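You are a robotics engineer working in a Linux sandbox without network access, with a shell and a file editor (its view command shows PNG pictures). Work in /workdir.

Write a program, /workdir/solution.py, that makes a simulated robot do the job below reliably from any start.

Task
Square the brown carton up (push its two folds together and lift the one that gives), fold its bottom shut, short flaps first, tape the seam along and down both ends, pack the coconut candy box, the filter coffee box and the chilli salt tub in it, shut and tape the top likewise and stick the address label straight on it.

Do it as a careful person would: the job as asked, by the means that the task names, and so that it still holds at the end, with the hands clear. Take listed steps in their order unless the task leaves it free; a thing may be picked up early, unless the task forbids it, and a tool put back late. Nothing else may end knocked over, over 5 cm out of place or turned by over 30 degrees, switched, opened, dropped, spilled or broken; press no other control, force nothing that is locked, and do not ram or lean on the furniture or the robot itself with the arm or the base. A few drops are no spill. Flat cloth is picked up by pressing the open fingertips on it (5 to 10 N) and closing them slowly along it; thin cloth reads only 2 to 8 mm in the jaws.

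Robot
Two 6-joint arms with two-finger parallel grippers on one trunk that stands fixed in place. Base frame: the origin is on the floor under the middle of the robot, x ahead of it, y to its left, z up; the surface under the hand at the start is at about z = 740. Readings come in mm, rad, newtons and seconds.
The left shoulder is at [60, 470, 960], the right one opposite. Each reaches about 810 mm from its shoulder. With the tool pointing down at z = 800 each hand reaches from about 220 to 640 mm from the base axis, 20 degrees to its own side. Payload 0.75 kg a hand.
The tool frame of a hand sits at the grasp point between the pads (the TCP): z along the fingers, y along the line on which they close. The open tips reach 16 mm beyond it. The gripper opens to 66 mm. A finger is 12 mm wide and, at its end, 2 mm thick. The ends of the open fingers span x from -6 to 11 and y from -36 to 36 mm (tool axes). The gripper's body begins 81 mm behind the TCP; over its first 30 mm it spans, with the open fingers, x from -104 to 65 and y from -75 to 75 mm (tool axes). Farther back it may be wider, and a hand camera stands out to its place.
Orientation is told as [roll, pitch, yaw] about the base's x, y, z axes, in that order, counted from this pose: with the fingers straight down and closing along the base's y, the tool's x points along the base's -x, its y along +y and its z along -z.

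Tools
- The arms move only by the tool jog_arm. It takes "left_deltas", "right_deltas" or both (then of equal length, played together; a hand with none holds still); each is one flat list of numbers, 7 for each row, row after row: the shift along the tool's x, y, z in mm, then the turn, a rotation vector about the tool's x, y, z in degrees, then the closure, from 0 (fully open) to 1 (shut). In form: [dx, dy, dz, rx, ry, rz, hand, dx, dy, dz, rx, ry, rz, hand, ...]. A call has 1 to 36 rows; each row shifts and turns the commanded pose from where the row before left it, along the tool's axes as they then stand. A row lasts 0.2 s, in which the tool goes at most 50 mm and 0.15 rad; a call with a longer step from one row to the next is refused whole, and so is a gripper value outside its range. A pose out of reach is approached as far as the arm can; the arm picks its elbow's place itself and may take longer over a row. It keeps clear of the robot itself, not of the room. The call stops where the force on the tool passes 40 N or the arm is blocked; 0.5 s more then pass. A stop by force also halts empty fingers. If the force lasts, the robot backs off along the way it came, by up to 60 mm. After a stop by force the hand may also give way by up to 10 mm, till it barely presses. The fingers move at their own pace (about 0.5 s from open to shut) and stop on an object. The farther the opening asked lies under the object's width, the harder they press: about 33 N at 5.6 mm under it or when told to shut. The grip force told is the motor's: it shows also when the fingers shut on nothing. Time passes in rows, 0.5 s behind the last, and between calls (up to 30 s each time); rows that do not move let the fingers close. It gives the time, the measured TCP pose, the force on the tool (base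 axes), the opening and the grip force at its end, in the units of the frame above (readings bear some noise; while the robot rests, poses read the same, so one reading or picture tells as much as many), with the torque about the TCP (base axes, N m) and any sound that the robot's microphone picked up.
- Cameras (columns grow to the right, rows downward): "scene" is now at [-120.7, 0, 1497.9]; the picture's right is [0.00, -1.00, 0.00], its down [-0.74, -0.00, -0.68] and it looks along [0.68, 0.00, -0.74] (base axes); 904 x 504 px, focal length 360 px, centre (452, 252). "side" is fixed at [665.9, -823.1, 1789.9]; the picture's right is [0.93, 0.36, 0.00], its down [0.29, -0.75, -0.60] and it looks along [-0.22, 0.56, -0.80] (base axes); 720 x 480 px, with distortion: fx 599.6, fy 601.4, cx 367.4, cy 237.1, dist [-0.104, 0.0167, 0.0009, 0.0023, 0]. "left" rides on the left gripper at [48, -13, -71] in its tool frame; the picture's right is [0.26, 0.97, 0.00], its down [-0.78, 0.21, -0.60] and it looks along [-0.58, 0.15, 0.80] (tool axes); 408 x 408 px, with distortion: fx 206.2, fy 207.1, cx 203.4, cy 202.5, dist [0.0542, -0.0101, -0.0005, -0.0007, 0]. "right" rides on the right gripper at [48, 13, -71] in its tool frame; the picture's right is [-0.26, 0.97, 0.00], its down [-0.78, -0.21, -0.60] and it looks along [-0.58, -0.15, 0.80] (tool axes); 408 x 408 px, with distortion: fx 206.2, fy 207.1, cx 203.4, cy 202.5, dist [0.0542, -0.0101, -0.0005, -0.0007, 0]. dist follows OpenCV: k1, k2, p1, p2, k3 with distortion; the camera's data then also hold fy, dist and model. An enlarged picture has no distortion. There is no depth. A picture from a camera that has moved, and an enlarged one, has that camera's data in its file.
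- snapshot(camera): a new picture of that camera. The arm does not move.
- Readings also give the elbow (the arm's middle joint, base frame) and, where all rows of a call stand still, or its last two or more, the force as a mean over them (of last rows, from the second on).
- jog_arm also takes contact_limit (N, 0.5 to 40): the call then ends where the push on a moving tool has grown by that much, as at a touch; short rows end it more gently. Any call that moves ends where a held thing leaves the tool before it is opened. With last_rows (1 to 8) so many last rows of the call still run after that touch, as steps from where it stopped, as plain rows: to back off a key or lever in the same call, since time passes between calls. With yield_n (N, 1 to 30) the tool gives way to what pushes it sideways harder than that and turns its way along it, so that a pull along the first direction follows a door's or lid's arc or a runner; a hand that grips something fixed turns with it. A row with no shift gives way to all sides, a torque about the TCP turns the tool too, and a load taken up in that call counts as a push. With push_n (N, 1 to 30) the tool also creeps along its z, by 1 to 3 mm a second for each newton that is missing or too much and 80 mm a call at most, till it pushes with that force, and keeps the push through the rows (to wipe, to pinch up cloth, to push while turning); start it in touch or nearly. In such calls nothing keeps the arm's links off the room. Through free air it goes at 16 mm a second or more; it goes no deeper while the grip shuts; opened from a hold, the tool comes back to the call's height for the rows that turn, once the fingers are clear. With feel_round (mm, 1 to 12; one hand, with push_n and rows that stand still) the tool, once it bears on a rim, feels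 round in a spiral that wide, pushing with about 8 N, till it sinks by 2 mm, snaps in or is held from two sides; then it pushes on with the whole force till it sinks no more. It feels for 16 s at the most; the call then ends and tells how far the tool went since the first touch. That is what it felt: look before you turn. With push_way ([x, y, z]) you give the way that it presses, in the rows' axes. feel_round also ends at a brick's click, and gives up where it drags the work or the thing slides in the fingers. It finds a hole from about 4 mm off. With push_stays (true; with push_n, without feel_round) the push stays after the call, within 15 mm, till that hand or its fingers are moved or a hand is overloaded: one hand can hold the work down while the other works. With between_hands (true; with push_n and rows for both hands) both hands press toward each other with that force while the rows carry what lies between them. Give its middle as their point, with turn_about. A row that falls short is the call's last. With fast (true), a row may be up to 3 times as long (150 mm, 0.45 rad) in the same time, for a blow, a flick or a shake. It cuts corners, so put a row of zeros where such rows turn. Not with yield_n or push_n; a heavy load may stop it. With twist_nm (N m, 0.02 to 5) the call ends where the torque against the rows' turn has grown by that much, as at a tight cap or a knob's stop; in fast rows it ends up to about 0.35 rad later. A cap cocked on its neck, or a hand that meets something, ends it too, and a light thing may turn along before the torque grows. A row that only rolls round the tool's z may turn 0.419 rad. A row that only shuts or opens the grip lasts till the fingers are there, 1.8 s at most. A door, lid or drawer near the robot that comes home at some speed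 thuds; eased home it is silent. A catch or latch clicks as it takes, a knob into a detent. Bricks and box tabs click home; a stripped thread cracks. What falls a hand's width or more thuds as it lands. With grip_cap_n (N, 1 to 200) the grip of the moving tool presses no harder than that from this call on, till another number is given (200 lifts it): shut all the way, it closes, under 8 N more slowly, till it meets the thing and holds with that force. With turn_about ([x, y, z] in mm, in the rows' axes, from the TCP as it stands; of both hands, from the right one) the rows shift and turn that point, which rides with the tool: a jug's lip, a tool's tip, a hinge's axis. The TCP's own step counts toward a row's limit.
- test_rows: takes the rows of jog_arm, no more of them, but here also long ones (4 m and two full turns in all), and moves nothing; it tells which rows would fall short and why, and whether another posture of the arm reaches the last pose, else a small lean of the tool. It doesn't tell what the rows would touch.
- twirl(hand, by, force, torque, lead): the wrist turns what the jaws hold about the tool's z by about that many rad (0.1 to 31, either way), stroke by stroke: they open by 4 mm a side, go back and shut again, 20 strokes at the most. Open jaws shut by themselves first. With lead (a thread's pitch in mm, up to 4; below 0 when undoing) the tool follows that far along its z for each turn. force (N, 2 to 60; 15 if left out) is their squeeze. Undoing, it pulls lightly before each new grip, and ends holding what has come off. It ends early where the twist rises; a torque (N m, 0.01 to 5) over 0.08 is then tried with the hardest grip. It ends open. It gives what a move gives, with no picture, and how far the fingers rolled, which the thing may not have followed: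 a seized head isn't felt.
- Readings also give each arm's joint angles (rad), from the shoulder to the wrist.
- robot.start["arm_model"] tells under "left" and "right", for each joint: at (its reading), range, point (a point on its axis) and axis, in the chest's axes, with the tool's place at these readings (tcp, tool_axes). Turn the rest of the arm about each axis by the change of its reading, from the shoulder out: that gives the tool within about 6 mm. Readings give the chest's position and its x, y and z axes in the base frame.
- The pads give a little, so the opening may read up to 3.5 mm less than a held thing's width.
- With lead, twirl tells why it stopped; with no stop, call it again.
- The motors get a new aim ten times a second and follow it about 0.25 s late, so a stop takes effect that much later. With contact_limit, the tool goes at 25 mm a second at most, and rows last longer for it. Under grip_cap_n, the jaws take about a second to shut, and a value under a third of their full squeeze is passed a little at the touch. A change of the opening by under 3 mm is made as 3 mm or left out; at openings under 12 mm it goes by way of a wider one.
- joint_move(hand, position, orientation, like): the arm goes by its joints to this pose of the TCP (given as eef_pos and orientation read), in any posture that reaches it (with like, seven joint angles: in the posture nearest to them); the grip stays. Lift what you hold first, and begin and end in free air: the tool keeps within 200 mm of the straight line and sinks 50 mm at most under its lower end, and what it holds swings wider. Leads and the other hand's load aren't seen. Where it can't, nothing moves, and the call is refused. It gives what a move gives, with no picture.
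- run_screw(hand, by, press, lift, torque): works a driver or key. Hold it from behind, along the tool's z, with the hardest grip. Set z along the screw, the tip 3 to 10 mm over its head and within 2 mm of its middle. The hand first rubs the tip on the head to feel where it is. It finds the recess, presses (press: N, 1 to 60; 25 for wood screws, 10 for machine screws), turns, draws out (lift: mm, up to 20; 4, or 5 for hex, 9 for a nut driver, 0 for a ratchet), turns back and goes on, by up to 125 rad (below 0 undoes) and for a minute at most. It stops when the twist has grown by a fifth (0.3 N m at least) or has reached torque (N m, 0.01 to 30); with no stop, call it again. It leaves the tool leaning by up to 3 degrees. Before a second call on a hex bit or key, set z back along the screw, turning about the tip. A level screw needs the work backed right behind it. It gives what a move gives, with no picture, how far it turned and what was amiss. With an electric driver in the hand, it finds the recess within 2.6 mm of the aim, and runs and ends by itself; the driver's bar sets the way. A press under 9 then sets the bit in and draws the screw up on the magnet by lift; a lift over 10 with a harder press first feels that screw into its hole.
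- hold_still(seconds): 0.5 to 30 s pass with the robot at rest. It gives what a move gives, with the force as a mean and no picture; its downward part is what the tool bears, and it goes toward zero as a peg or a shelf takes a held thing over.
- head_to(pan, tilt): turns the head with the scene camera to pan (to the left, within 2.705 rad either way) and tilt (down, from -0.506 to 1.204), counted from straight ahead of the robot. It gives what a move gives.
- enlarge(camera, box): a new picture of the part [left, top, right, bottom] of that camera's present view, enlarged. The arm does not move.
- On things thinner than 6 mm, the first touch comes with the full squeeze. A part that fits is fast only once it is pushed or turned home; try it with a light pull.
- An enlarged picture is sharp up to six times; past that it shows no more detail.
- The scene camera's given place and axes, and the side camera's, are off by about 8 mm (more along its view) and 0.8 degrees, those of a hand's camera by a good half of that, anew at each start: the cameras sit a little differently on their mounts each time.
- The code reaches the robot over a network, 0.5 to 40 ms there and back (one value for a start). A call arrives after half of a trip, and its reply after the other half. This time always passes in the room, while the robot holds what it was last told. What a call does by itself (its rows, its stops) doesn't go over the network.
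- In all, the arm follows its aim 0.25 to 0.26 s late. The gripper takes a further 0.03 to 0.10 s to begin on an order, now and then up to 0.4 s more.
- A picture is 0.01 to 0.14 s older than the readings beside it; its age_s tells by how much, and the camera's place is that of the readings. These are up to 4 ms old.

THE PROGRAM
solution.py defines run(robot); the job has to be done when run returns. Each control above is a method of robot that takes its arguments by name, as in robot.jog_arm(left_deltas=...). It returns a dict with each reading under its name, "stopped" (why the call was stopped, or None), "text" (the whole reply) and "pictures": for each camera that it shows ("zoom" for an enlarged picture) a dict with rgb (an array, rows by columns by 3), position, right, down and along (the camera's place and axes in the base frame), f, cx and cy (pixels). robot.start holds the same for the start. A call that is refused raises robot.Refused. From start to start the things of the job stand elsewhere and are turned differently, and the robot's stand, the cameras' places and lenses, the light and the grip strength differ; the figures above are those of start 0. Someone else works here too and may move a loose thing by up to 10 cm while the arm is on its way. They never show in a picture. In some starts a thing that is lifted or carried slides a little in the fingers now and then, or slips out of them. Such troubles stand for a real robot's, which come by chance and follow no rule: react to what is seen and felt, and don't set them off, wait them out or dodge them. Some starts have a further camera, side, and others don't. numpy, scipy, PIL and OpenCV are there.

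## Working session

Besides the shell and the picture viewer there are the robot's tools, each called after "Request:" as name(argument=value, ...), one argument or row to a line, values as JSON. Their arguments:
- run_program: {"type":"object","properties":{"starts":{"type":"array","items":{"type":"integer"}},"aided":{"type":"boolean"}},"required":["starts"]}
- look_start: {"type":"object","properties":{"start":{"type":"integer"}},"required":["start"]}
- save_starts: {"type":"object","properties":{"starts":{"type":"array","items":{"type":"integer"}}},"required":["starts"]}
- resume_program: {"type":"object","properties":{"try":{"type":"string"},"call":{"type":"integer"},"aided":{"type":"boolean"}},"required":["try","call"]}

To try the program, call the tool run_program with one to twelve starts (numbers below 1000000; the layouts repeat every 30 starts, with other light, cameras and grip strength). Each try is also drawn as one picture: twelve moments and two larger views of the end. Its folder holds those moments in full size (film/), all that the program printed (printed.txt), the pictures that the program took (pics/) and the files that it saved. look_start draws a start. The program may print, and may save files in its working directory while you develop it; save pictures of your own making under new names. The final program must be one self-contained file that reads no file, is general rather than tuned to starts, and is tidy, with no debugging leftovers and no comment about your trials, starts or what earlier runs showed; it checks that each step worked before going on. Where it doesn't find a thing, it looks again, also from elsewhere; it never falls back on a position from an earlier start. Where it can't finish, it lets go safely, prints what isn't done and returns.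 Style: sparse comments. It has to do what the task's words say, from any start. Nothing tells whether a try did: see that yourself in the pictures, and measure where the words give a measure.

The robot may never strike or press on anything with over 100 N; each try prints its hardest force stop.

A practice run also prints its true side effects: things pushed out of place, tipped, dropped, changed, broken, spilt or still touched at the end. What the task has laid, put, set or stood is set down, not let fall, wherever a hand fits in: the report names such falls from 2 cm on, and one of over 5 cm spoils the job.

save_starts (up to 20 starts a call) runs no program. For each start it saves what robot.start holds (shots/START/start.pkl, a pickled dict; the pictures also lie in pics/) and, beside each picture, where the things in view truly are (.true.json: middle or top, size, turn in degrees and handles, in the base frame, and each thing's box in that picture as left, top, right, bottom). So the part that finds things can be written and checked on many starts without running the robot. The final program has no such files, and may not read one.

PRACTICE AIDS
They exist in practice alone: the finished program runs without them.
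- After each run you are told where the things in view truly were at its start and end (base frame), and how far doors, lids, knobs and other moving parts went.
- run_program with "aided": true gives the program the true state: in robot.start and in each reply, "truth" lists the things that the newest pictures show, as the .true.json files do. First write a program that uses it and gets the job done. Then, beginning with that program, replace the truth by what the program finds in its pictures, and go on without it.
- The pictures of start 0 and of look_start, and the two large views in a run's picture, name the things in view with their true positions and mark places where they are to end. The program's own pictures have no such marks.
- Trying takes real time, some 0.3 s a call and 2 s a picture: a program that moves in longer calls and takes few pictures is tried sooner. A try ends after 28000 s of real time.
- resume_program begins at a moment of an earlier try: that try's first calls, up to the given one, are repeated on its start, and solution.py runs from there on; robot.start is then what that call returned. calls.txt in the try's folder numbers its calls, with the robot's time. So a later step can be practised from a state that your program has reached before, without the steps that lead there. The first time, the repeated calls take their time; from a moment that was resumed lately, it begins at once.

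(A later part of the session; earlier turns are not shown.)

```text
truly, at the start (base frame, mm): brown carton middle [408.0, -176.0, 742.0], turned -78.0 degrees; coconut candy box middle [555.0, 62.0, 757.0], turned -11.0 degrees; brown carton inside top [365.0, -186.0, 823.0], turned -78.0 degrees; filter coffee box middle [399.0, 81.0, 760.0], turned 79.0 degrees; chilli salt tub middle [388.0, 233.0, 763.0], turned 100.0 degrees; address label middle [572.0, 193.0, 815.0], turned -102.0 degrees; brown carton left wall middle [402.0, -147.0, 748.0], turned to 2.0 degrees (shut 90.0, open 0.0); brown carton left bottom flap middle [317.0, -165.0, 748.0], turned to 0.0 degrees (shut 90.0, open 0.0); brown carton front bottom flap middle [319.0, -195.0, 742.0], turned to 0.0 degrees (shut 90.0, open 0.0); brown carton left top flap middle [488.0, -129.0, 748.0], turned to 0.0 degrees (shut 90.0, open 0.0); brown carton front top flap middle [498.0, -157.0, 742.0], turned to 0.0 degrees (shut 90.0, open 0.0); brown carton back wall middle [442.0, -333.0, 751.0], turned to 178.0 degrees (shut 90.0, open 0.0); brown carton back bottom flap middle [352.0, -352.0, 751.0], turned to 0.0 degrees (shut 90.0, open 0.0); brown carton back top flap middle [531.0, -314.0, 751.0], turned to 0.0 degrees (shut 90.0, open 0.0); label feeder middle [598.0, 187.0, 777.0], turned -102.0 degrees; red tape gun middle [533.0, -502.0, 769.0], turned 28.0 degrees
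truly, at the end (base frame, mm): brown carton middle [442.0, -209.0, 792.0], turned -95.0 degrees; coconut candy box middle [384.0, -137.0, 764.0], turned -5.0 degrees; brown carton inside top [361.0, -202.0, 748.0], turned -95.0 degrees; filter coffee box middle [393.0, -216.0, 766.0], turned -2.0 degrees; chilli salt tub middle [307.0, -200.0, 766.0], turned -86.0 degrees; address label middle [321.0, -198.0, 845.0], turned 175.0 degrees; brown carton right top flap middle [354.0, -272.0, 838.0], turned to 92.2 degrees (shut 90.0, open 0.0); brown carton front top flap middle [402.0, -205.0, 843.0], turned to 90.3 degrees (shut 90.0, open 0.0); brown carton back top flap middle [320.0, -198.0, 843.0], turned to 90.3 degrees (shut 90.0, open 0.0); brown carton right wall middle [350.0, -313.0, 792.0], turned to 90.0 degrees (shut 90.0, open 0.0)
truly, parts that move: brown carton left wall turns from 90 (shut) to 0 (open) degrees: 2 at the start, 2 to 135 on the way, 90 at the end; brown carton left bottom flap turns from 90 (shut) to 0 (open) degrees: 0 at the start, 0 to 106.7 on the way, 89.7 at the end; brown carton front bottom flap turns from 90 (shut) to 0 (open) degrees: 0 at the start, 0 to 90.3 on the way, 90 at the end; brown carton left top flap turns from 90 (shut) to 0 (open) degrees: 0 at the start, -7.1 to 106.1 on the way, 90 at the end; brown carton front top flap turns from 90 (shut) to 0 (open) degrees: 0 at the start, -2.2 to 90.6 on the way, 90.3 at the end; brown carton back wall turns from 90 (shut) to 0 (open) degrees: 178 at the start, 45 to 178 on the way, 90 at the end; brown carton back bottom flap turns from 90 (shut) to 0 (open) degrees: 0 at the start, 0 to 90.7 on the way, 90 at the end; brown carton back top flap turns from 90 (shut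) to 0 (open) degrees: 0 at the start, -0.4 to 90.3 on the way, 90.3 at the end
Trouble taping the bottom: the tape gun has slipped out of the fingers.
Trouble packing the goods: the coconut candy box has slipped out of the fingers.
The carton is packed, taped and labelled.

start 228: the program ran to its end; ended at 873 s after 587 calls; force stops 0; side effects: none; picture: runs/116_start228/film.png
truly, at the start (base frame, mm): brown carton middle [450.0, -20.0, 742.0], turned -90.0 degrees; coconut candy box middle [326.0, 271.0, 757.0], turned -58.0 degrees; brown carton inside top [405.0, -20.0, 823.0], turned -90.0 degrees; filter coffee box middle [436.0, 320.0, 760.0], turned 79.0 degrees; chilli salt tub middle [445.0, 226.0, 763.0], turned -90.0 degrees; address label middle [555.0, 260.0, 815.0], turned -90.0 degrees; brown carton left bottom flap middle [363.0, 10.0, 748.0], turned to 0.0 degrees (shut 90.0, open 0.0); brown carton front bottom flap middle [359.0, -20.0, 742.0], turned to 0.0 degrees (shut 90.0, open 0.0); brown carton left wall middle [450.0, 10.0, 748.0], turned to 2.0 degrees (shut 90.0, open 0.0); brown carton back bottom flap middle [359.0, -180.0, 751.0], turned to 0.0 degrees (shut 90.0, open 0.0); brown carton back wall middle [450.0, -180.0, 751.0], turned to 178.0 degrees (shut 90.0, open 0.0); brown carton right bottom flap middle [363.0, -210.0, 745.0], turned to -0.0 degrees (shut 90.0, open 0.0); brown carton left top flap middle [537.0, 10.0, 748.0], turned to 0.0 degrees (shut 90.0, open 0.0); brown carton front top flap middle [541.0, -20.0, 742.0], turned to 0.0 degrees (shut 90.0, open 0.0); brown carton right wall middle [450.0, -210.0, 745.0], turned to 2.0 degrees (shut 90.0, open 0.0); label feeder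 middle [581.0, 260.0, 777.0], turned -90.0 degrees
truly, at the end (base frame, mm): brown carton middle [446.0, -216.0, 792.0], turned -93.0 degrees; coconut candy box middle [387.0, -153.0, 764.0], turned 178.0 degrees; brown carton inside top [365.0, -211.0, 748.0], turned -93.0 degrees; filter coffee box middle [399.0, -218.0, 765.0], turned -4.0 degrees; chilli salt tub middle [315.0, -211.0, 767.0], turned 113.0 degrees; address label middle [326.0, -208.0, 845.0], turned 177.0 degrees; brown carton right top flap middle [361.0, -281.0, 836.0], turned to 94.8 degrees (shut 90.0, open 0.0); brown carton front top flap middle [406.0, -213.0, 843.0], turned to 90.3 degrees (shut 90.0, open 0.0); brown carton back top flap middle [324.0, -207.0, 843.0], turned to 90.3 degrees (shut 90.0, open 0.0); brown carton right wall middle [358.0, -322.0, 792.0], turned to 90.4 degrees (shut 90.0, open 0.0); red tape gun middle [467.0, -439.0, 769.0], turned 9.0 degrees
truly, parts that move: brown carton left bottom flap turns from 90 (shut) to 0 (open) degrees: 0 at the start, 0 to 108.2 on the way, 89.7 at the end; brown carton front bottom flap turns from 90 (shut) to 0 (open) degrees: 0 at the start, 0 to 90.3 on the way, 90 at the end; brown carton left wall turns from 90 (shut) to 0 (open) degrees: 2 at the start, 2 to 135 on the way, 90.4 at the end; brown carton back bottom flap turns from 90 (shut) to 0 (open) degrees: 0 at the start, 0 to 90.7 on the way, 90 at the end; brown carton back wall turns from 90 (shut) to 0 (open) degrees: 178 at the start, 45 to 178 on the way, 89.6 at the end; brown carton right bottom flap turns from 90 (shut) to 0 (open) degrees: -0 at the start, -0 to 160.1 on the way, 89.7 at the end; brown carton left top flap turns from 90 (shut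) to 0 (open) degrees: 0 at the start, -0.5 to 106.5 on the way, 90 at the end; brown carton front top flap turns from 90 (shut) to 0 (open) degrees: 0 at the start, -2.1 to 90.6 on the way, 90.3 at the end
Trouble packing the goods: the coconut candy box is not well in the fingers.
Trouble packing the goods: joint_move was refused: it found no way there; nothing moved.
The carton is packed, taped and labelled.

start 229: the program ran to its end; ended at 848 s after 541 calls; force stops 0; side effects: none; picture: runs/116_start229/film.png
truly, at the start (base frame, mm): brown carton middle [357.0, -113.0, 742.0], turned -100.0 degrees; coconut candy box middle [553.0, 45.0, 757.0], turned -179.0 degrees; brown carton inside top [313.0, -105.0, 823.0], turned -100.0 degrees; filter coffee box middle [340.0, 293.0, 760.0], turned -140.0 degrees; chilli salt tub middle [398.0, 84.0, 763.0], turned -168.0 degrees; address label middle [559.0, 162.0, 815.0], turned -78.0 degrees; brown carton back top flap middle [420.0, -286.0, 751.0], turned to 0.0 degrees (shut 90.0, open 0.0); brown carton front top flap middle [447.0, -128.0, 742.0], turned to 0.0 degrees (shut 90.0, open 0.0); brown carton left top flap middle [448.0, -98.0, 748.0], turned to 0.0 degrees (shut 90.0, open 0.0); brown carton back wall middle [330.0, -271.0, 751.0], turned to 178.0 degrees (shut 90.0, open 0.0); brown carton left wall middle [362.0, -83.0, 748.0], turned to 2.0 degrees (shut 90.0, open 0.0); brown carton back bottom flap middle [240.0, -255.0, 751.0], turned to 0.0 degrees (shut 90.0, open 0.0); brown carton front bottom flap middle [267.0, -98.0, 742.0], turned to 0.0 degrees (shut 90.0, open 0.0); brown carton left bottom flap middle [276.0, -69.0, 748.0], turned to 0.0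 degrees (shut 90.0, open 0.0); red tape gun middle [426.0, -510.0, 769.0], turned 14.0 degrees; label feeder middle [585.0, 167.0, 777.0], turned -78.0 degrees
truly, at the end (base frame, mm): brown carton middle [445.0, -213.0, 792.0], turned -93.0 degrees; coconut candy box middle [381.0, -145.0, 764.0], turned 177.0 degrees; brown carton inside top [363.0, -208.0, 748.0], turned -93.0 degrees; filter coffee box middle [397.0, -223.0, 766.0], turned 178.0 degrees; chilli salt tub middle [311.0, -207.0, 766.0], turned -10.0 degrees; address label middle [324.0, -204.0, 845.0], turned 177.0 degrees; brown carton right top flap middle [359.0, -278.0, 838.0], turned to 91.6 degrees (shut 90.0, open 0.0); brown carton front top flap middle [404.0, -210.0, 843.0], turned to 90.3 degrees (shut 90.0, open 0.0); brown carton back top flap middle [322.0, -204.0, 843.0], turned to 90.3 degrees (shut 90.0, open 0.0); brown carton right wall middle [356.0, -319.0, 792.0], turned to 90.4 degrees (shut 90.0, open 0.0); red tape gun middle [430.0, -510.0, 769.0], turned 13.0 degrees
truly, parts that move: brown carton back top flap turns from 90 (shut) to 0 (open) degrees: 0 at the start, -0.4 to 90.3 on the way, 90.3 at the end; brown carton front top flap turns from 90 (shut) to 0 (open) degrees: 0 at the start, -3.3 to 90.4 on the way, 90.3 at the end; brown carton left top flap turns from 90 (shut) to 0 (open) degrees: 0 at the start, -6.7 to 105 on the way, 90 at the end; brown carton back wall turns from 90 (shut) to 0 (open) degrees: 178 at the start, 45 to 178 on the way, 89.6 at the end; brown carton left wall turns from 90 (shut) to 0 (open) degrees: 2 at the start, 2 to 135 on the way, 90.4 at the end; brown carton back bottom flap turns from 90 (shut) to 0 (open) degrees: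 0 at the start, 0 to 90.7 on the way, 90 at the end; brown carton front bottom flap turns from 90 (shut) to 0 (open) degrees: 0 at the start, 0 to 90.3 on the way, 90 at the end; brown carton left bottom flap turns from 90 (shut) to 0 (open) degrees: 0 at the start, 0 to 105.1 on the way, 89.7 at the end
The carton is packed, taped and labelled.
```

```bash
cd /workdir && cmp solution.py keep/sol_116.py && cat dev/ends.py dev/walls.py && python3 dev/ends.py 116 && python3 dev/walls.py 116; ls runs/116_start220 runs/116_start220/film
```

```text
import sys,glob
from PIL import Image, ImageDraw
run=sys.argv[1]; ds=sorted(glob.glob(f'/workdir/runs/{run}_start*')); W,H=400,224
out=Image.new('RGB',(W*4,H*((len(ds)+3)//4)))
for i,d in enumerate(ds):
    f=sorted(glob.glob(d+'/pics/*_zoom.png'))[-1]; im=Image.open(f).convert('RGB'); im=im.resize((W,H)); ImageDraw.Draw(im).text((4,4),d.split('start')[-1],fill='yellow'); out.paste(im,(i%4*W,i//4*H))
out.save('/workdir/v/ends.png')
# hand-camera pictures of both end walls from the last check of each taping
import sys,glob,json
from PIL import Image, ImageDraw
import numpy as np
run=sys.argv[1]; ds=sorted(glob.glob(f'/workdir/runs/{run}_start*')); S=200
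out=Image.new('RGB',(S*8,S*((len(ds)+1)//2)))
for i,d in enumerate(ds):
    fs=sorted(glob.glob(d+'/pics/*_zoom.png'))
    hand=[]
    for f in fs:
        j=json.load(open(f[:-4]+'.json'))
        hand.append((int(f.split('/')[-1][:3]) if f.split('/')[-1][3]=='_' else int(f.split('/')[-1][:4]),f,j['position']))
    hand.sort()
    pairs=[(a,b) for a,b in zip(hand,hand[1:]) if b[0]==a[0]+1 and a[2][2]<1100 and b[2][2]<1100 and a[2][1]-b[2][1]>300]
    if "Not done" in open(d+"/printed.txt").read(): continue
    packs=[h[0] for h in hand if h[2][2]<1100 and not any(h in p for p in pairs) and h[0]>pairs[0][0][0]]
    bottom=[p for p in pairs if p[0][0]<packs[0]][-1]; top=pairs[-1]
    for k,h in enumerate(bottom+top):
        im=Image.open(h[1]).convert('RGB').resize((S,S)); ImageDraw.Draw(im).text((4,4),d.split('start')[-1]+' '+['botL','botR','topL','topR'][k],fill='yellow')
        out.paste(im,((i%2*4+k)*S,i//2*S))
out.save('/workdir/v/walls.png')
runs/116_start220:
calls.txt
film
film.png
pics
printed.txt
solution.py

runs/116_start220/film:
00_0s.png
01_36s.png
02_73s.png
03_111s.png
04_165s.png
05_233s.png
06_328s.png
07_452s.png
08_622s.png
09_729s.png
10_858s.png
11_983s.png
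```

```bash
cd /workdir && cat src/h_pack.py
```

```text
# ---------------------------------------------------------------- packing

BITE, PACKING_DIP, FLOOR = 16, 65, -SHORT_HINGE

# The right end stays empty, for the short flap there is bent far in.
Slot = namedtuple('Slot', 'x y azimuth roll offset')
SLOTS = {CANDY.name: Slot(27, 60, 0, 14, 14), TUB.name: Slot(-49, -8, 180, 0, 0), COFFEE.name: Slot(32, -8, 0, 0, 0)}


def footprint(good, pose):
    return pose.place(cuboid(np.linspace(-.5, .5, 7) * good.length, np.linspace(-.5, .5, 3) * good.width, (0,)))


class Grasp(namedtuple('Grasp', 'good turn dip offset')):
    """How the fingers take a good across its width."""

    def on(self, pose, up=0, gap=OPEN):
        P = pose.at(*Rz(self.turn) @ vec(self.offset, 0, self.good.height / 2 - BITE))
        return Way(P + Z * up, pose.R @ aimed(self.turn, self.dip), gap)


def grasps(job, good, pose, dips, offset=0):
    """The grasps that have room, the roomiest first."""
    options = [Grasp(good, turn, dip, offset) for dip in dips for turn in range(0, 360, 30 if good.axis == 'z' else 180)]
    rooms = {g: min(clearance(hand_points(g.on(pose, up)), obstacles(job, good)) for up in (0, 30, 60)) for g in options}
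    return sorted((g for g in options if rooms[g] > 1), key=lambda g: -min(rooms[g], 8))


def into_carton(job, grasp, pose):
    box, (x, y, azimuth, roll, _) = job.box, SLOTS[grasp.good.name]
    R = box.R @ Rx(roll) @ aimed(azimuth, PACKING_DIP)
    low = FLOOR + grasp.good.height - BITE + 2 + roll / 3
    stops = (x / 2, y / 4, 185), (x * .7, y * .4, 100), (x * .9, y * .4, 42), (x, y * .8, low + 42), (x, y, low)
    lifted = grasp.on(pose, 90, 0)
    beside = box.at(10, 205, 185) if pose.P[1] > box.P[1] + 205 else vec(*pose.P[:2], box.P[2] + 185)
    return [lifted, Way(beside, lifted.towards(Way(ZERO, R), 2)[0].R, 0)] + [Way(box.at(*stop), R, 0) for stop in stops]


def looking_in(job, good):
    azimuth = SLOTS[good.name].azimuth
    return Way(job.box.at(15 * cos(azimuth), 0, 180), aimed(azimuth - 10, 103), OPEN)


def packing_grasp(job, good, pose):
    for grasp in grasps(job, good, pose, (PACKING_DIP,), SLOTS[good.name].offset):
        ways = [grasp.on(pose, 90), grasp.on(pose), *into_carton(job, grasp, pose), looking_in(job, good)]
        if job.right.best_posture(ways)[0] > .08:
            return grasp


def plan_handover(job, good):
    """A grasp for the left hand and a free place where the right hand can take the good."""
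    pose, blocks = job.goods[good], obstacles(job, good)
    options = [g for g in grasps(job, good, pose, (85, 70, 55, 45))
               if job.left.best_posture([g.on(pose, 90), g.on(pose)])[0] > .08]
    places = [(x, y, yaw) for x in range(300, 521, 25) for y in range(-20, 171, 25) for yaw in (0, 30, 60) if x > job.edge + 50]
    for x, y, yaw in sorted(places, key=lambda p: math.hypot(p[0] - job.work[0], p[1] - 50) + abs(p[2] - 30)):
        there = Pose(vec(x, y, pose.P[2]), Rz(yaw))
        if not options or clearance(footprint(good, there), blocks) < 22 or not packing_grasp(job, good, there):
            continue
        for grasp in options:
            for turn in (0, -60) if good.axis == 'z' else (0, 180):
                place = Pose(there.P, there.R @ Rz(turn - grasp.turn))
                ways = [grasp.on(pose, 90), grasp.on(pose), grasp.on(pose, 90), grasp.on(place, 90), grasp.on(place)]
                if clearance(hand_points(ways[-1]), blocks) > 5 and job.left.best_posture(ways)[0] > .08:
                    return grasp, place


def in_place(arm, good, pose, leeway):
    seen, quality = fit_good(arm.look(), good, [(*pose.P[:2], pose.yaw)], TABLE, ['table'])
    print('close', arm.side, good.colour, (seen.P - pose.P).round(1)[:2], round(wrap(seen.yaw - pose.yaw), 1), round(quality, 2), truth_good(arm, good, pose))  # DEV
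    return quality > .5 and norm(seen.P - pose.P) < leeway and abs(wrap(seen.yaw - pose.yaw)) < .6 * leeway


def has_in_fingers(arm, good):
    return min(abs(arm.gap + 1.5 - size) for size in (good.width, good.height)) < 4


def pick(job, arm, grasp, entry, onward):
    """Take the good, if the hand's camera still finds it in its place."""
    good, pose = grasp.good, job.goods[grasp.good]
    arm.enter([entry.opened(OPEN), grasp.on(pose, 90), grasp.on(pose)] + onward)
    arm.go(grasp.on(pose, 90), grasp.on(pose, 42), step=20)
    if not in_place(arm, good, pose, 23):
        raise Failed(f'the {good.name} has been moved')
    arm.go(grasp.on(pose, 26), grasp.on(pose, 8), step=8)
    if arm.now.P[2] - arm.goal.P[2] < 5:
        arm.go(grasp.on(pose), step=8)
        arm.grip(0, grip_cap_n=10)
    print('gripped', grasp[1:], lags(job))  # DEV
    if not has_in_fingers(arm, good) or not in_place(arm, good, pose, 38):
        arm.grip(OPEN)
        raise Failed(f'the {good.name} is not well in the fingers')


@contextmanager
def carrying(arm, good, ways):
    """Let go of the good afterwards; if it got no farther than half way, take it back to its place first."""
    start = arm.goal
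    arm.load = TIP, Z * 1.2
    arm.mind(good.name)
    try:
        yield
    except Failed:
        if arm.held and arm.now.P[2] > ways[-1].P[2] + 25:
            arm.go(Way(vec(*arm.now.P[:2], ways[1].P[2])), ways[1], ways[0], start, step=15)
        raise
    finally:
        print('carried', lags(arm), truth_good(arm, good, Pose(ways[-1].P, np.eye(3))), truth_box(arm)[:30])  # DEV
        arm.load = ZERO, ZERO
        arm.grip(min(OPEN, max(arm.gap, good.width) + 12))


def put_in(job, grasp, pose):
    right, good = job.right, grasp.good
    ways = into_carton(job, grasp, pose)
    pick(job, right, grasp, ways[1], ways + [looking_in(job, good)])
    job.carried = good
    with carrying(right, good, ways):
        right.go(*ways[:3], step=22)
        see_box(job, STRAIGHT)
        ways = into_carton(job, grasp, pose)
        if right.room(right.plan, ways[2:]) < 0:
            raise Failed('the carton has been moved out of reach')
        right.go(*ways[2:-2], step=22)
        right.go(*ways[-2:], step=12)
        if has_in_fingers(right, good):
            job.packed, job.carried = job.packed + [good], None
    right.go(*[way.opened(right.goal.gap) for way in ways[-2:1:-1]], step=20)
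    if job.carried:
        look_inside(job, good)


def hand_over(job, grasp, place):
    left, good = job.left, grasp.good
    ways = [grasp.on(job.goods[good], 90, 0)] + [grasp.on(place, up, 0) for up in (90, 15, -1)]
    pick(job, left, grasp, ways[0], ways)
    job.goods[good] = place
    with carrying(left, good, ways):
        left.go(*ways[:-2], step=22)
        left.go(*ways[-2:], step=12)
    left.shift(Z * 90, step=20)


def drag(job, good):
    """Slide a good that is hemmed in to where it has more room, under the fingertips."""
    left, pose, blocks = job.left, job.goods[good], obstacles(job, good)

    def worth(shift):
        rooms = [clearance(footprint(good, pose) + shift * u, blocks) for u in (.25, .5, .75, 1)]
        end = pose.P + shift
        free = min(rooms) > 0 and end[0] > job.edge + 50
        return free, min(rooms[-1], 70) - norm(end[:2] - (job.work[0], 170)) / 5

    shift = max((Rz(a) @ X * length for a in range(0, 360, 20) for length in (45, 90)), key=worth)
    top = Way(pose.at(0, 0, good.height / 2), aimed(heading(pose.P - SHOULDER['left']), 62), 16)
    path = [top.moved(Z * 15), top.pushing(-Z * 5), top.moved(shift).pushing(unit(shift) * 2 - Z * 5), top.moved(shift + Z * 20)]
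    left.enter([top.moved(Z * 90)] + path)
    left.go(*path, step=10)


def look_inside(job, good):
    """Count the good as packed if the carton shows more of its colour from above than the others account for."""
    right, box, view = job.right, job.box, looking_in(job, good)
    if right.parked:
        right.enter([view.moved(Z * 20), view])
    right.go(view)
    sight = right.look()
    Image.fromarray(sight.rgb).save(f'in{job.rig.n}.png')  # DEV

    def colour(g):
        return 'green' if g.colour == 'green' else 'warm'

    def top(g):
        return g.length * g.width * (math.pi / 4 if g.axis == 'z' else 1)

    inside = sight.draw([box.place(cuboid((-80, 80), (-110, 110), (FLOOR, FLOOR + 55)))]) > 0
    shown = sum(area for area, _ in sight.blobs(sight.colour(colour(good)) & inside, box.P[2] + FLOOR + 40, 300))
    print('inside', good.colour, round(shown), [round(top(g)) for g in job.packed + [good]], truth_good(job, good, box))  # DEV
    if shown > sum(top(g) for g in job.packed if colour(g) == colour(good)) + .4 * top(good):
        job.packed.append(good)
    job.carried = None


def pack_next(job):
    """Pack the first good that can be got at, or bring it nearer to that."""
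    for good, pose in job.goods.items():
        if grasp := packing_grasp(job, good, pose):
            return put_in(job, grasp, pose)
        if plan := plan_handover(job, good):
            return hand_over(job, *plan)
    drag(job, next(iter(job.goods)))


def pack(job):
    if job.carried:
        see_box(job, STRAIGHT)
        look_inside(job, job.carried)
    for _ in range(12):
        job.rig.withdraw()
        if len(job.packed) == len(GOODS):
            return
        centred(job, STRAIGHT)
        see_label(job)
        see_goods(job)
        pack_next(job)
    raise Failed('the goods did not get into the carton')
```

View /workdir/v/ends.png

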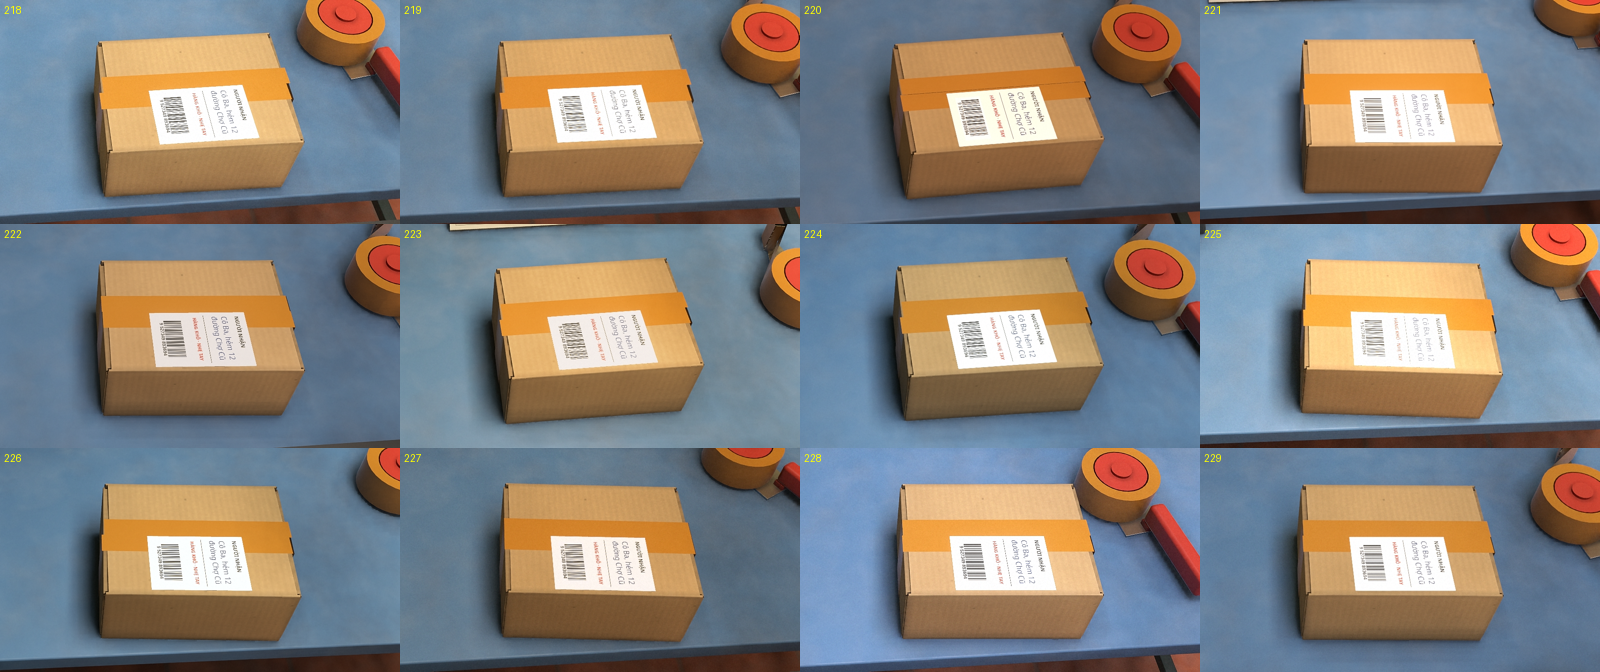

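View /workdir/v/walls.png

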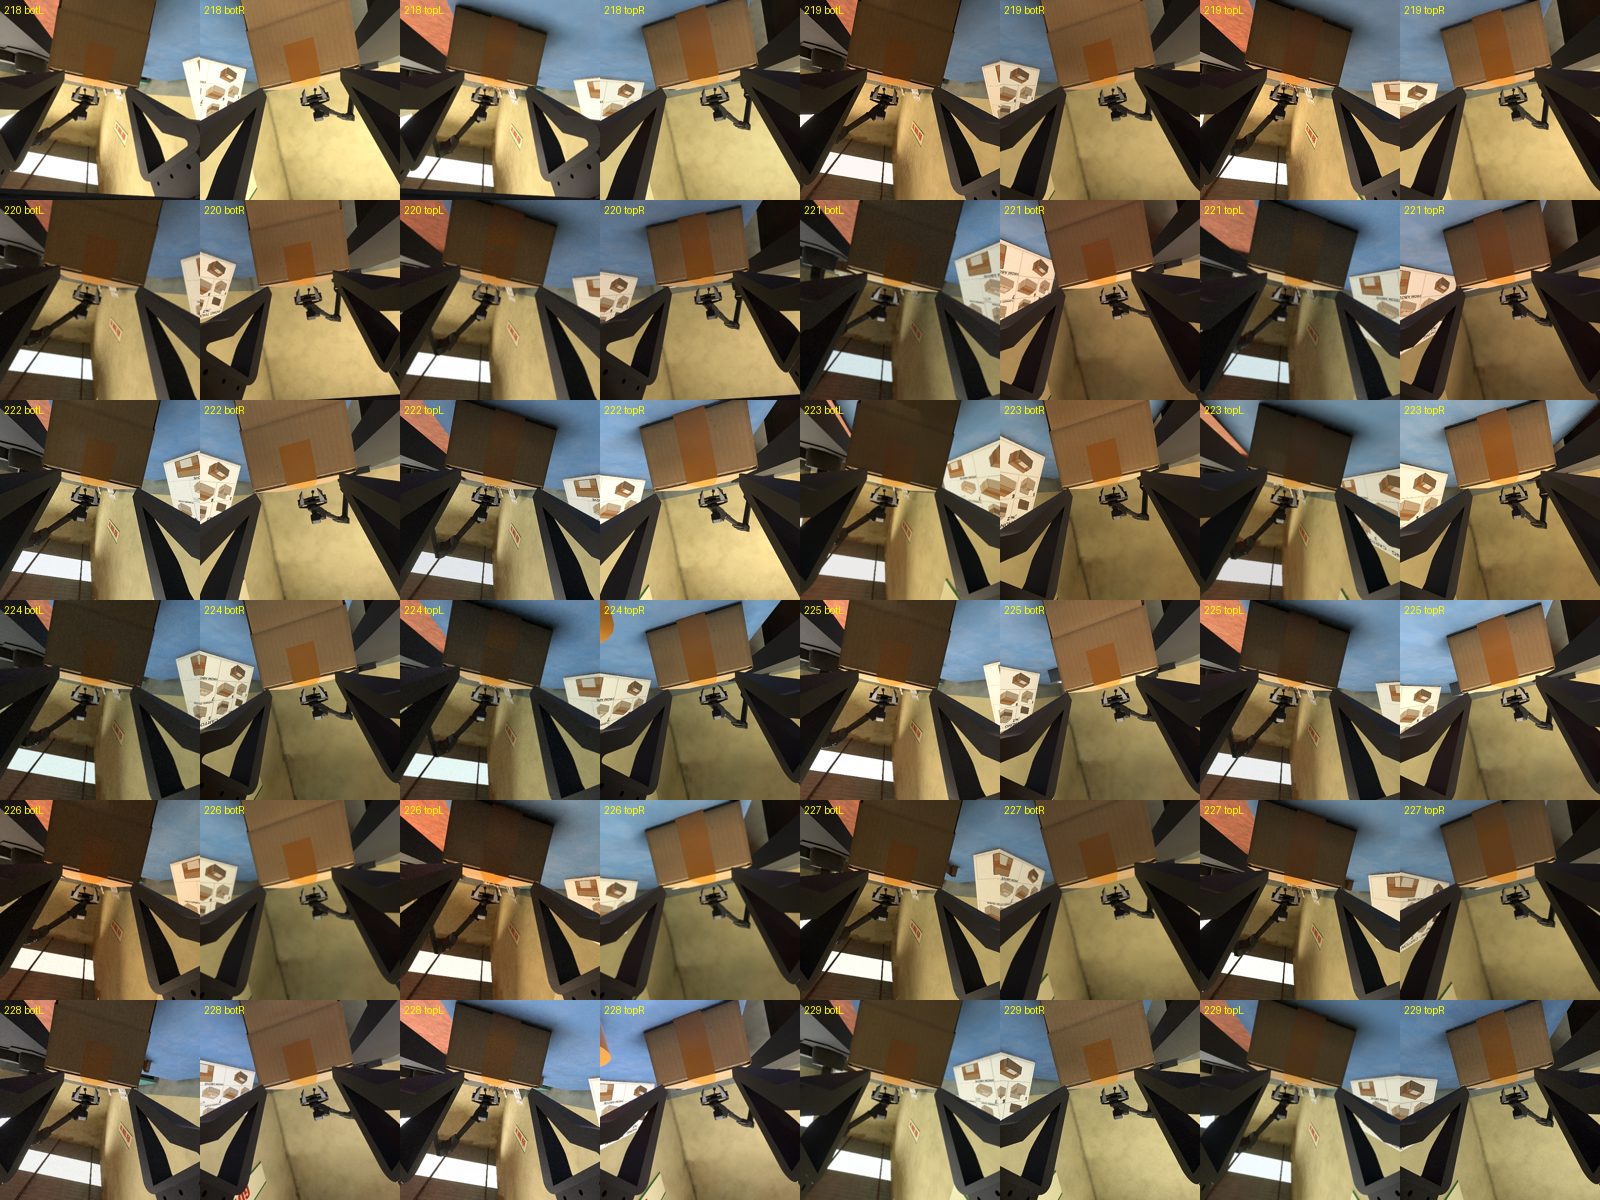

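```bash
cd /workdir && python3 - <<'E'
from PIL import Image
import numpy as np
im=np.array(Image.open('v/walls.png')).astype(float)
S=200
tiles=[]
for i in range(12):
    for k in (0,2):
        t=im[i//2*S:i//2*S+110,(i%2*4+k)*S:(i%2*4+k+1)*S]
        m=np.median(t[25:70,65:125],axis=(0,1))
        tiles.append(np.clip(t/m*np.array([150,120,90]),0,255))
rows=[np.hstack(tiles[r*6:r*6+6]) for r in range(4)]
Image.fromarray(np.vstack(rows).astype('uint8')).resize((1800,660)).save('v/wallsL.png')
E
cat dev/pics.py; grep -n "" runs/116_start220/calls.txt | sed -n 330,520p | cut -c1-110
```

```text
# python3 dev/pics.py RUN_startN t0 t1 [cols width]: montage of the program's pictures between two robot times
import sys,glob,json
from PIL import Image, ImageDraw
d='/workdir/runs/'+sys.argv[1]; t0,t1=map(float,sys.argv[2:4]); cols,w=(map(int,sys.argv[4:6]) if len(sys.argv)>4 else (4,400))
ts=[(int(l.split()[0]),float(l.split()[1])) for l in open(d+'/calls.txt') if 'enlarge' in l]
fs=sorted(glob.glob(d+'/pics/*_zoom.png'),key=lambda f:int(f.split('/')[-1].split('_')[0]))
print(len(ts),len(fs))
sel=[(n,t,f) for (n,t),f in zip(ts,fs) if t0<=t<=t1]
h=int(w*.56); out=Image.new('RGB',(cols*w,h*((len(sel)+cols-1)//cols)))
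for i,(n,t,f) in enumerate(sel):
    im=Image.open(f).convert('RGB'); im.thumbnail((w,h)); ImageDraw.Draw(im).text((4,4),f'call {n} t {t} {f.split("/")[-1][:4]}',fill='yellow'); out.paste(im,(i%cols*w,i//cols*h))
out.save('/workdir/v/m.png')
330:330 473.5 s enlarge
331:331 473.6 s enlarge
332:332 473.7 s enlarge
333:333 473.8 s enlarge
334:334 474.0 s enlarge
335:335 475.0 s joint_move
336:336 476.9 s joint_move
337:337 477.7 s jog_arm
338:338 480.4 s jog_arm
339:339 480.4 s enlarge
340:340 481.9 s jog_arm
341:341 482.9 s jog_arm
342:342 485.0 s jog_arm
343:343 485.0 s enlarge
344:344 486.6 s jog_arm
345:345 488.7 s jog_arm
346:346 490.6 s joint_move
347:347 490.7 s enlarge
348:348 490.8 s enlarge
349:349 490.9 s enlarge
350:350 491.0 s enlarge
351:351 491.2 s enlarge
352:352 492.2 s joint_move
353:353 494.1 s joint_move
354:354 494.9 s jog_arm
355:355 497.6 s jog_arm
356:356 497.6 s enlarge
357:357 499.4 s jog_arm
358:358 500.3 s jog_arm
359:359 502.4 s jog_arm
360:360 502.4 s enlarge
361:361 504.0 s jog_arm
362:362 506.1 s jog_arm
363:363 508.1 s joint_move
364:364 508.1 s enlarge
365:365 508.3 s enlarge
366:366 508.3 s enlarge
367:367 508.5 s enlarge
368:368 508.7 s enlarge
369:369 509.7 s joint_move
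370:370 511.6 s joint_move
371:371 512.3 s jog_arm
372:372 515.0 s jog_arm
373:373 515.0 s enlarge
374:374 516.6 s jog_arm
375:375 517.3 s jog_arm
376:376 519.9 s jog_arm
377:377 519.9 s enlarge
378:378 521.4 s jog_arm
379:379 523.5 s jog_arm
380:380 525.5 s joint_move
381:381 525.5 s enlarge
382:382 525.7 s enlarge
383:383 525.7 s enlarge
384:384 525.9 s enlarge
385:385 526.1 s enlarge
386:386 527.1 s joint_move
387:387 529.0 s joint_move
388:388 529.8 s jog_arm
389:389 532.6 s jog_arm
390:390 532.6 s enlarge
391:391 534.1 s jog_arm
392:392 534.8 s jog_arm
393:393 537.0 s jog_arm
394:394 537.0 s enlarge
395:395 538.5 s jog_arm
396:396 540.9 s jog_arm
397:397 542.8 s joint_move
398:398 542.8 s enlarge
399:399 543.0 s enlarge
400:400 543.1 s enlarge
401:401 543.2 s enlarge
402:402 543.4 s enlarge
403:403 544.4 s joint_move
404:404 546.3 s joint_move
405:405 547.0 s jog_arm
406:406 549.8 s jog_arm
407:407 549.8 s enlarge
408:408 551.5 s jog_arm
409:409 552.4 s jog_arm
410:410 554.6 s jog_arm
411:411 554.6 s enlarge
412:412 556.1 s jog_arm
413:413 558.3 s jog_arm
414:414 560.2 s joint_move
415:415 560.2 s enlarge
416:416 560.4 s enlarge
417:417 560.5 s enlarge
418:418 560.6 s enlarge
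419:419 560.8 s enlarge
420:420 561.8 s joint_move
421:421 563.7 s joint_move
422:422 564.5 s jog_arm
423:423 567.2 s jog_arm
424:424 567.2 s enlarge
425:425 568.9 s jog_arm
426:426 569.9 s jog_arm
427:427 572.0 s jog_arm
428:428 572.0 s enlarge
429:429 573.5 s jog_arm
430:430 575.7 s jog_arm
431:431 577.6 s joint_move
432:432 577.6 s enlarge
433:433 577.8 s enlarge
434:434 577.9 s enlarge
435:435 578.0 s enlarge
436:436 578.2 s enlarge
437:437 579.2 s joint_move
438:438 581.1 s joint_move
439:439 581.8 s jog_arm
440:440 584.6 s jog_arm
441:441 584.6 s enlarge
442:442 586.3 s jog_arm
443:443 587.3 s jog_arm
444:444 589.4 s jog_arm
445:445 589.4 s enlarge
446:446 594.2 s jog_arm
447:447 594.2 s enlarge
448:448 596.5 s jog_arm
449:449 598.4 s jog_arm
450:450 599.7 s jog_arm
451:451 602.9 s jog_arm
452:452 605.1 s jog_arm
453:453 606.7 s joint_move
454:454 606.7 s enlarge
455:455 606.9 s enlarge
456:456 607.0 s enlarge
457:457 607.2 s enlarge
458:458 608.9 s joint_move
459:459 610.4 s joint_move
460:460 611.6 s jog_arm
461:461 613.0 s jog_arm
462:462 613.0 s enlarge
463:463 614.5 s jog_arm
464:464 615.2 s jog_arm
465:465 617.4 s jog_arm
466:466 617.4 s enlarge
467:467 621.7 s jog_arm
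468:468 624.1 s jog_arm
469:469 625.4 s jog_arm
470:470 626.9 s jog_arm
471:471 629.0 s jog_arm
472:472 630.9 s joint_move
473:473 630.9 s enlarge
474:474 631.0 s enlarge
475:475 631.1 s enlarge
476:476 631.2 s enlarge
477:477 632.3 s joint_move
478:478 634.2 s joint_move
479:479 635.5 s jog_arm
480:480 638.2 s jog_arm
481:481 638.2 s enlarge
482:482 639.8 s jog_arm
483:483 640.5 s jog_arm
484:484 642.6 s jog_arm
485:485 642.6 s enlarge
486:486 647.6 s jog_arm
487:487 647.6 s enlarge
488:488 650.0 s jog_arm
489:489 651.8 s jog_arm
490:490 653.1 s jog_arm
491:491 656.3 s jog_arm
492:492 658.5 s jog_arm
493:493 660.1 s joint_move
494:494 660.1 s enlarge
495:495 660.4 s enlarge
496:496 660.4 s enlarge
497:497 662.2 s joint_move
498:498 663.7 s joint_move
499:499 664.4 s jog_arm
500:500 665.7 s jog_arm
501:501 665.7 s enlarge
502:502 667.3 s jog_arm
503:503 668.0 s jog_arm
504:504 669.9 s jog_arm
505:505 669.9 s enlarge
506:506 674.5 s jog_arm
507:507 676.8 s jog_arm
508:508 678.1 s jog_arm
509:509 679.7 s jog_arm
510:510 681.8 s jog_arm
511:511 683.6 s joint_move
512:512 683.6 s enlarge
513:513 683.8 s enlarge
514:514 683.9 s enlarge
515:515 686.1 s joint_move
516:516 687.8 s joint_move
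517:517 688.5 s jog_arm
518:518 692.0 s jog_arm
519:519 692.0 s enlarge
520:520 693.5 s jog_arm
```

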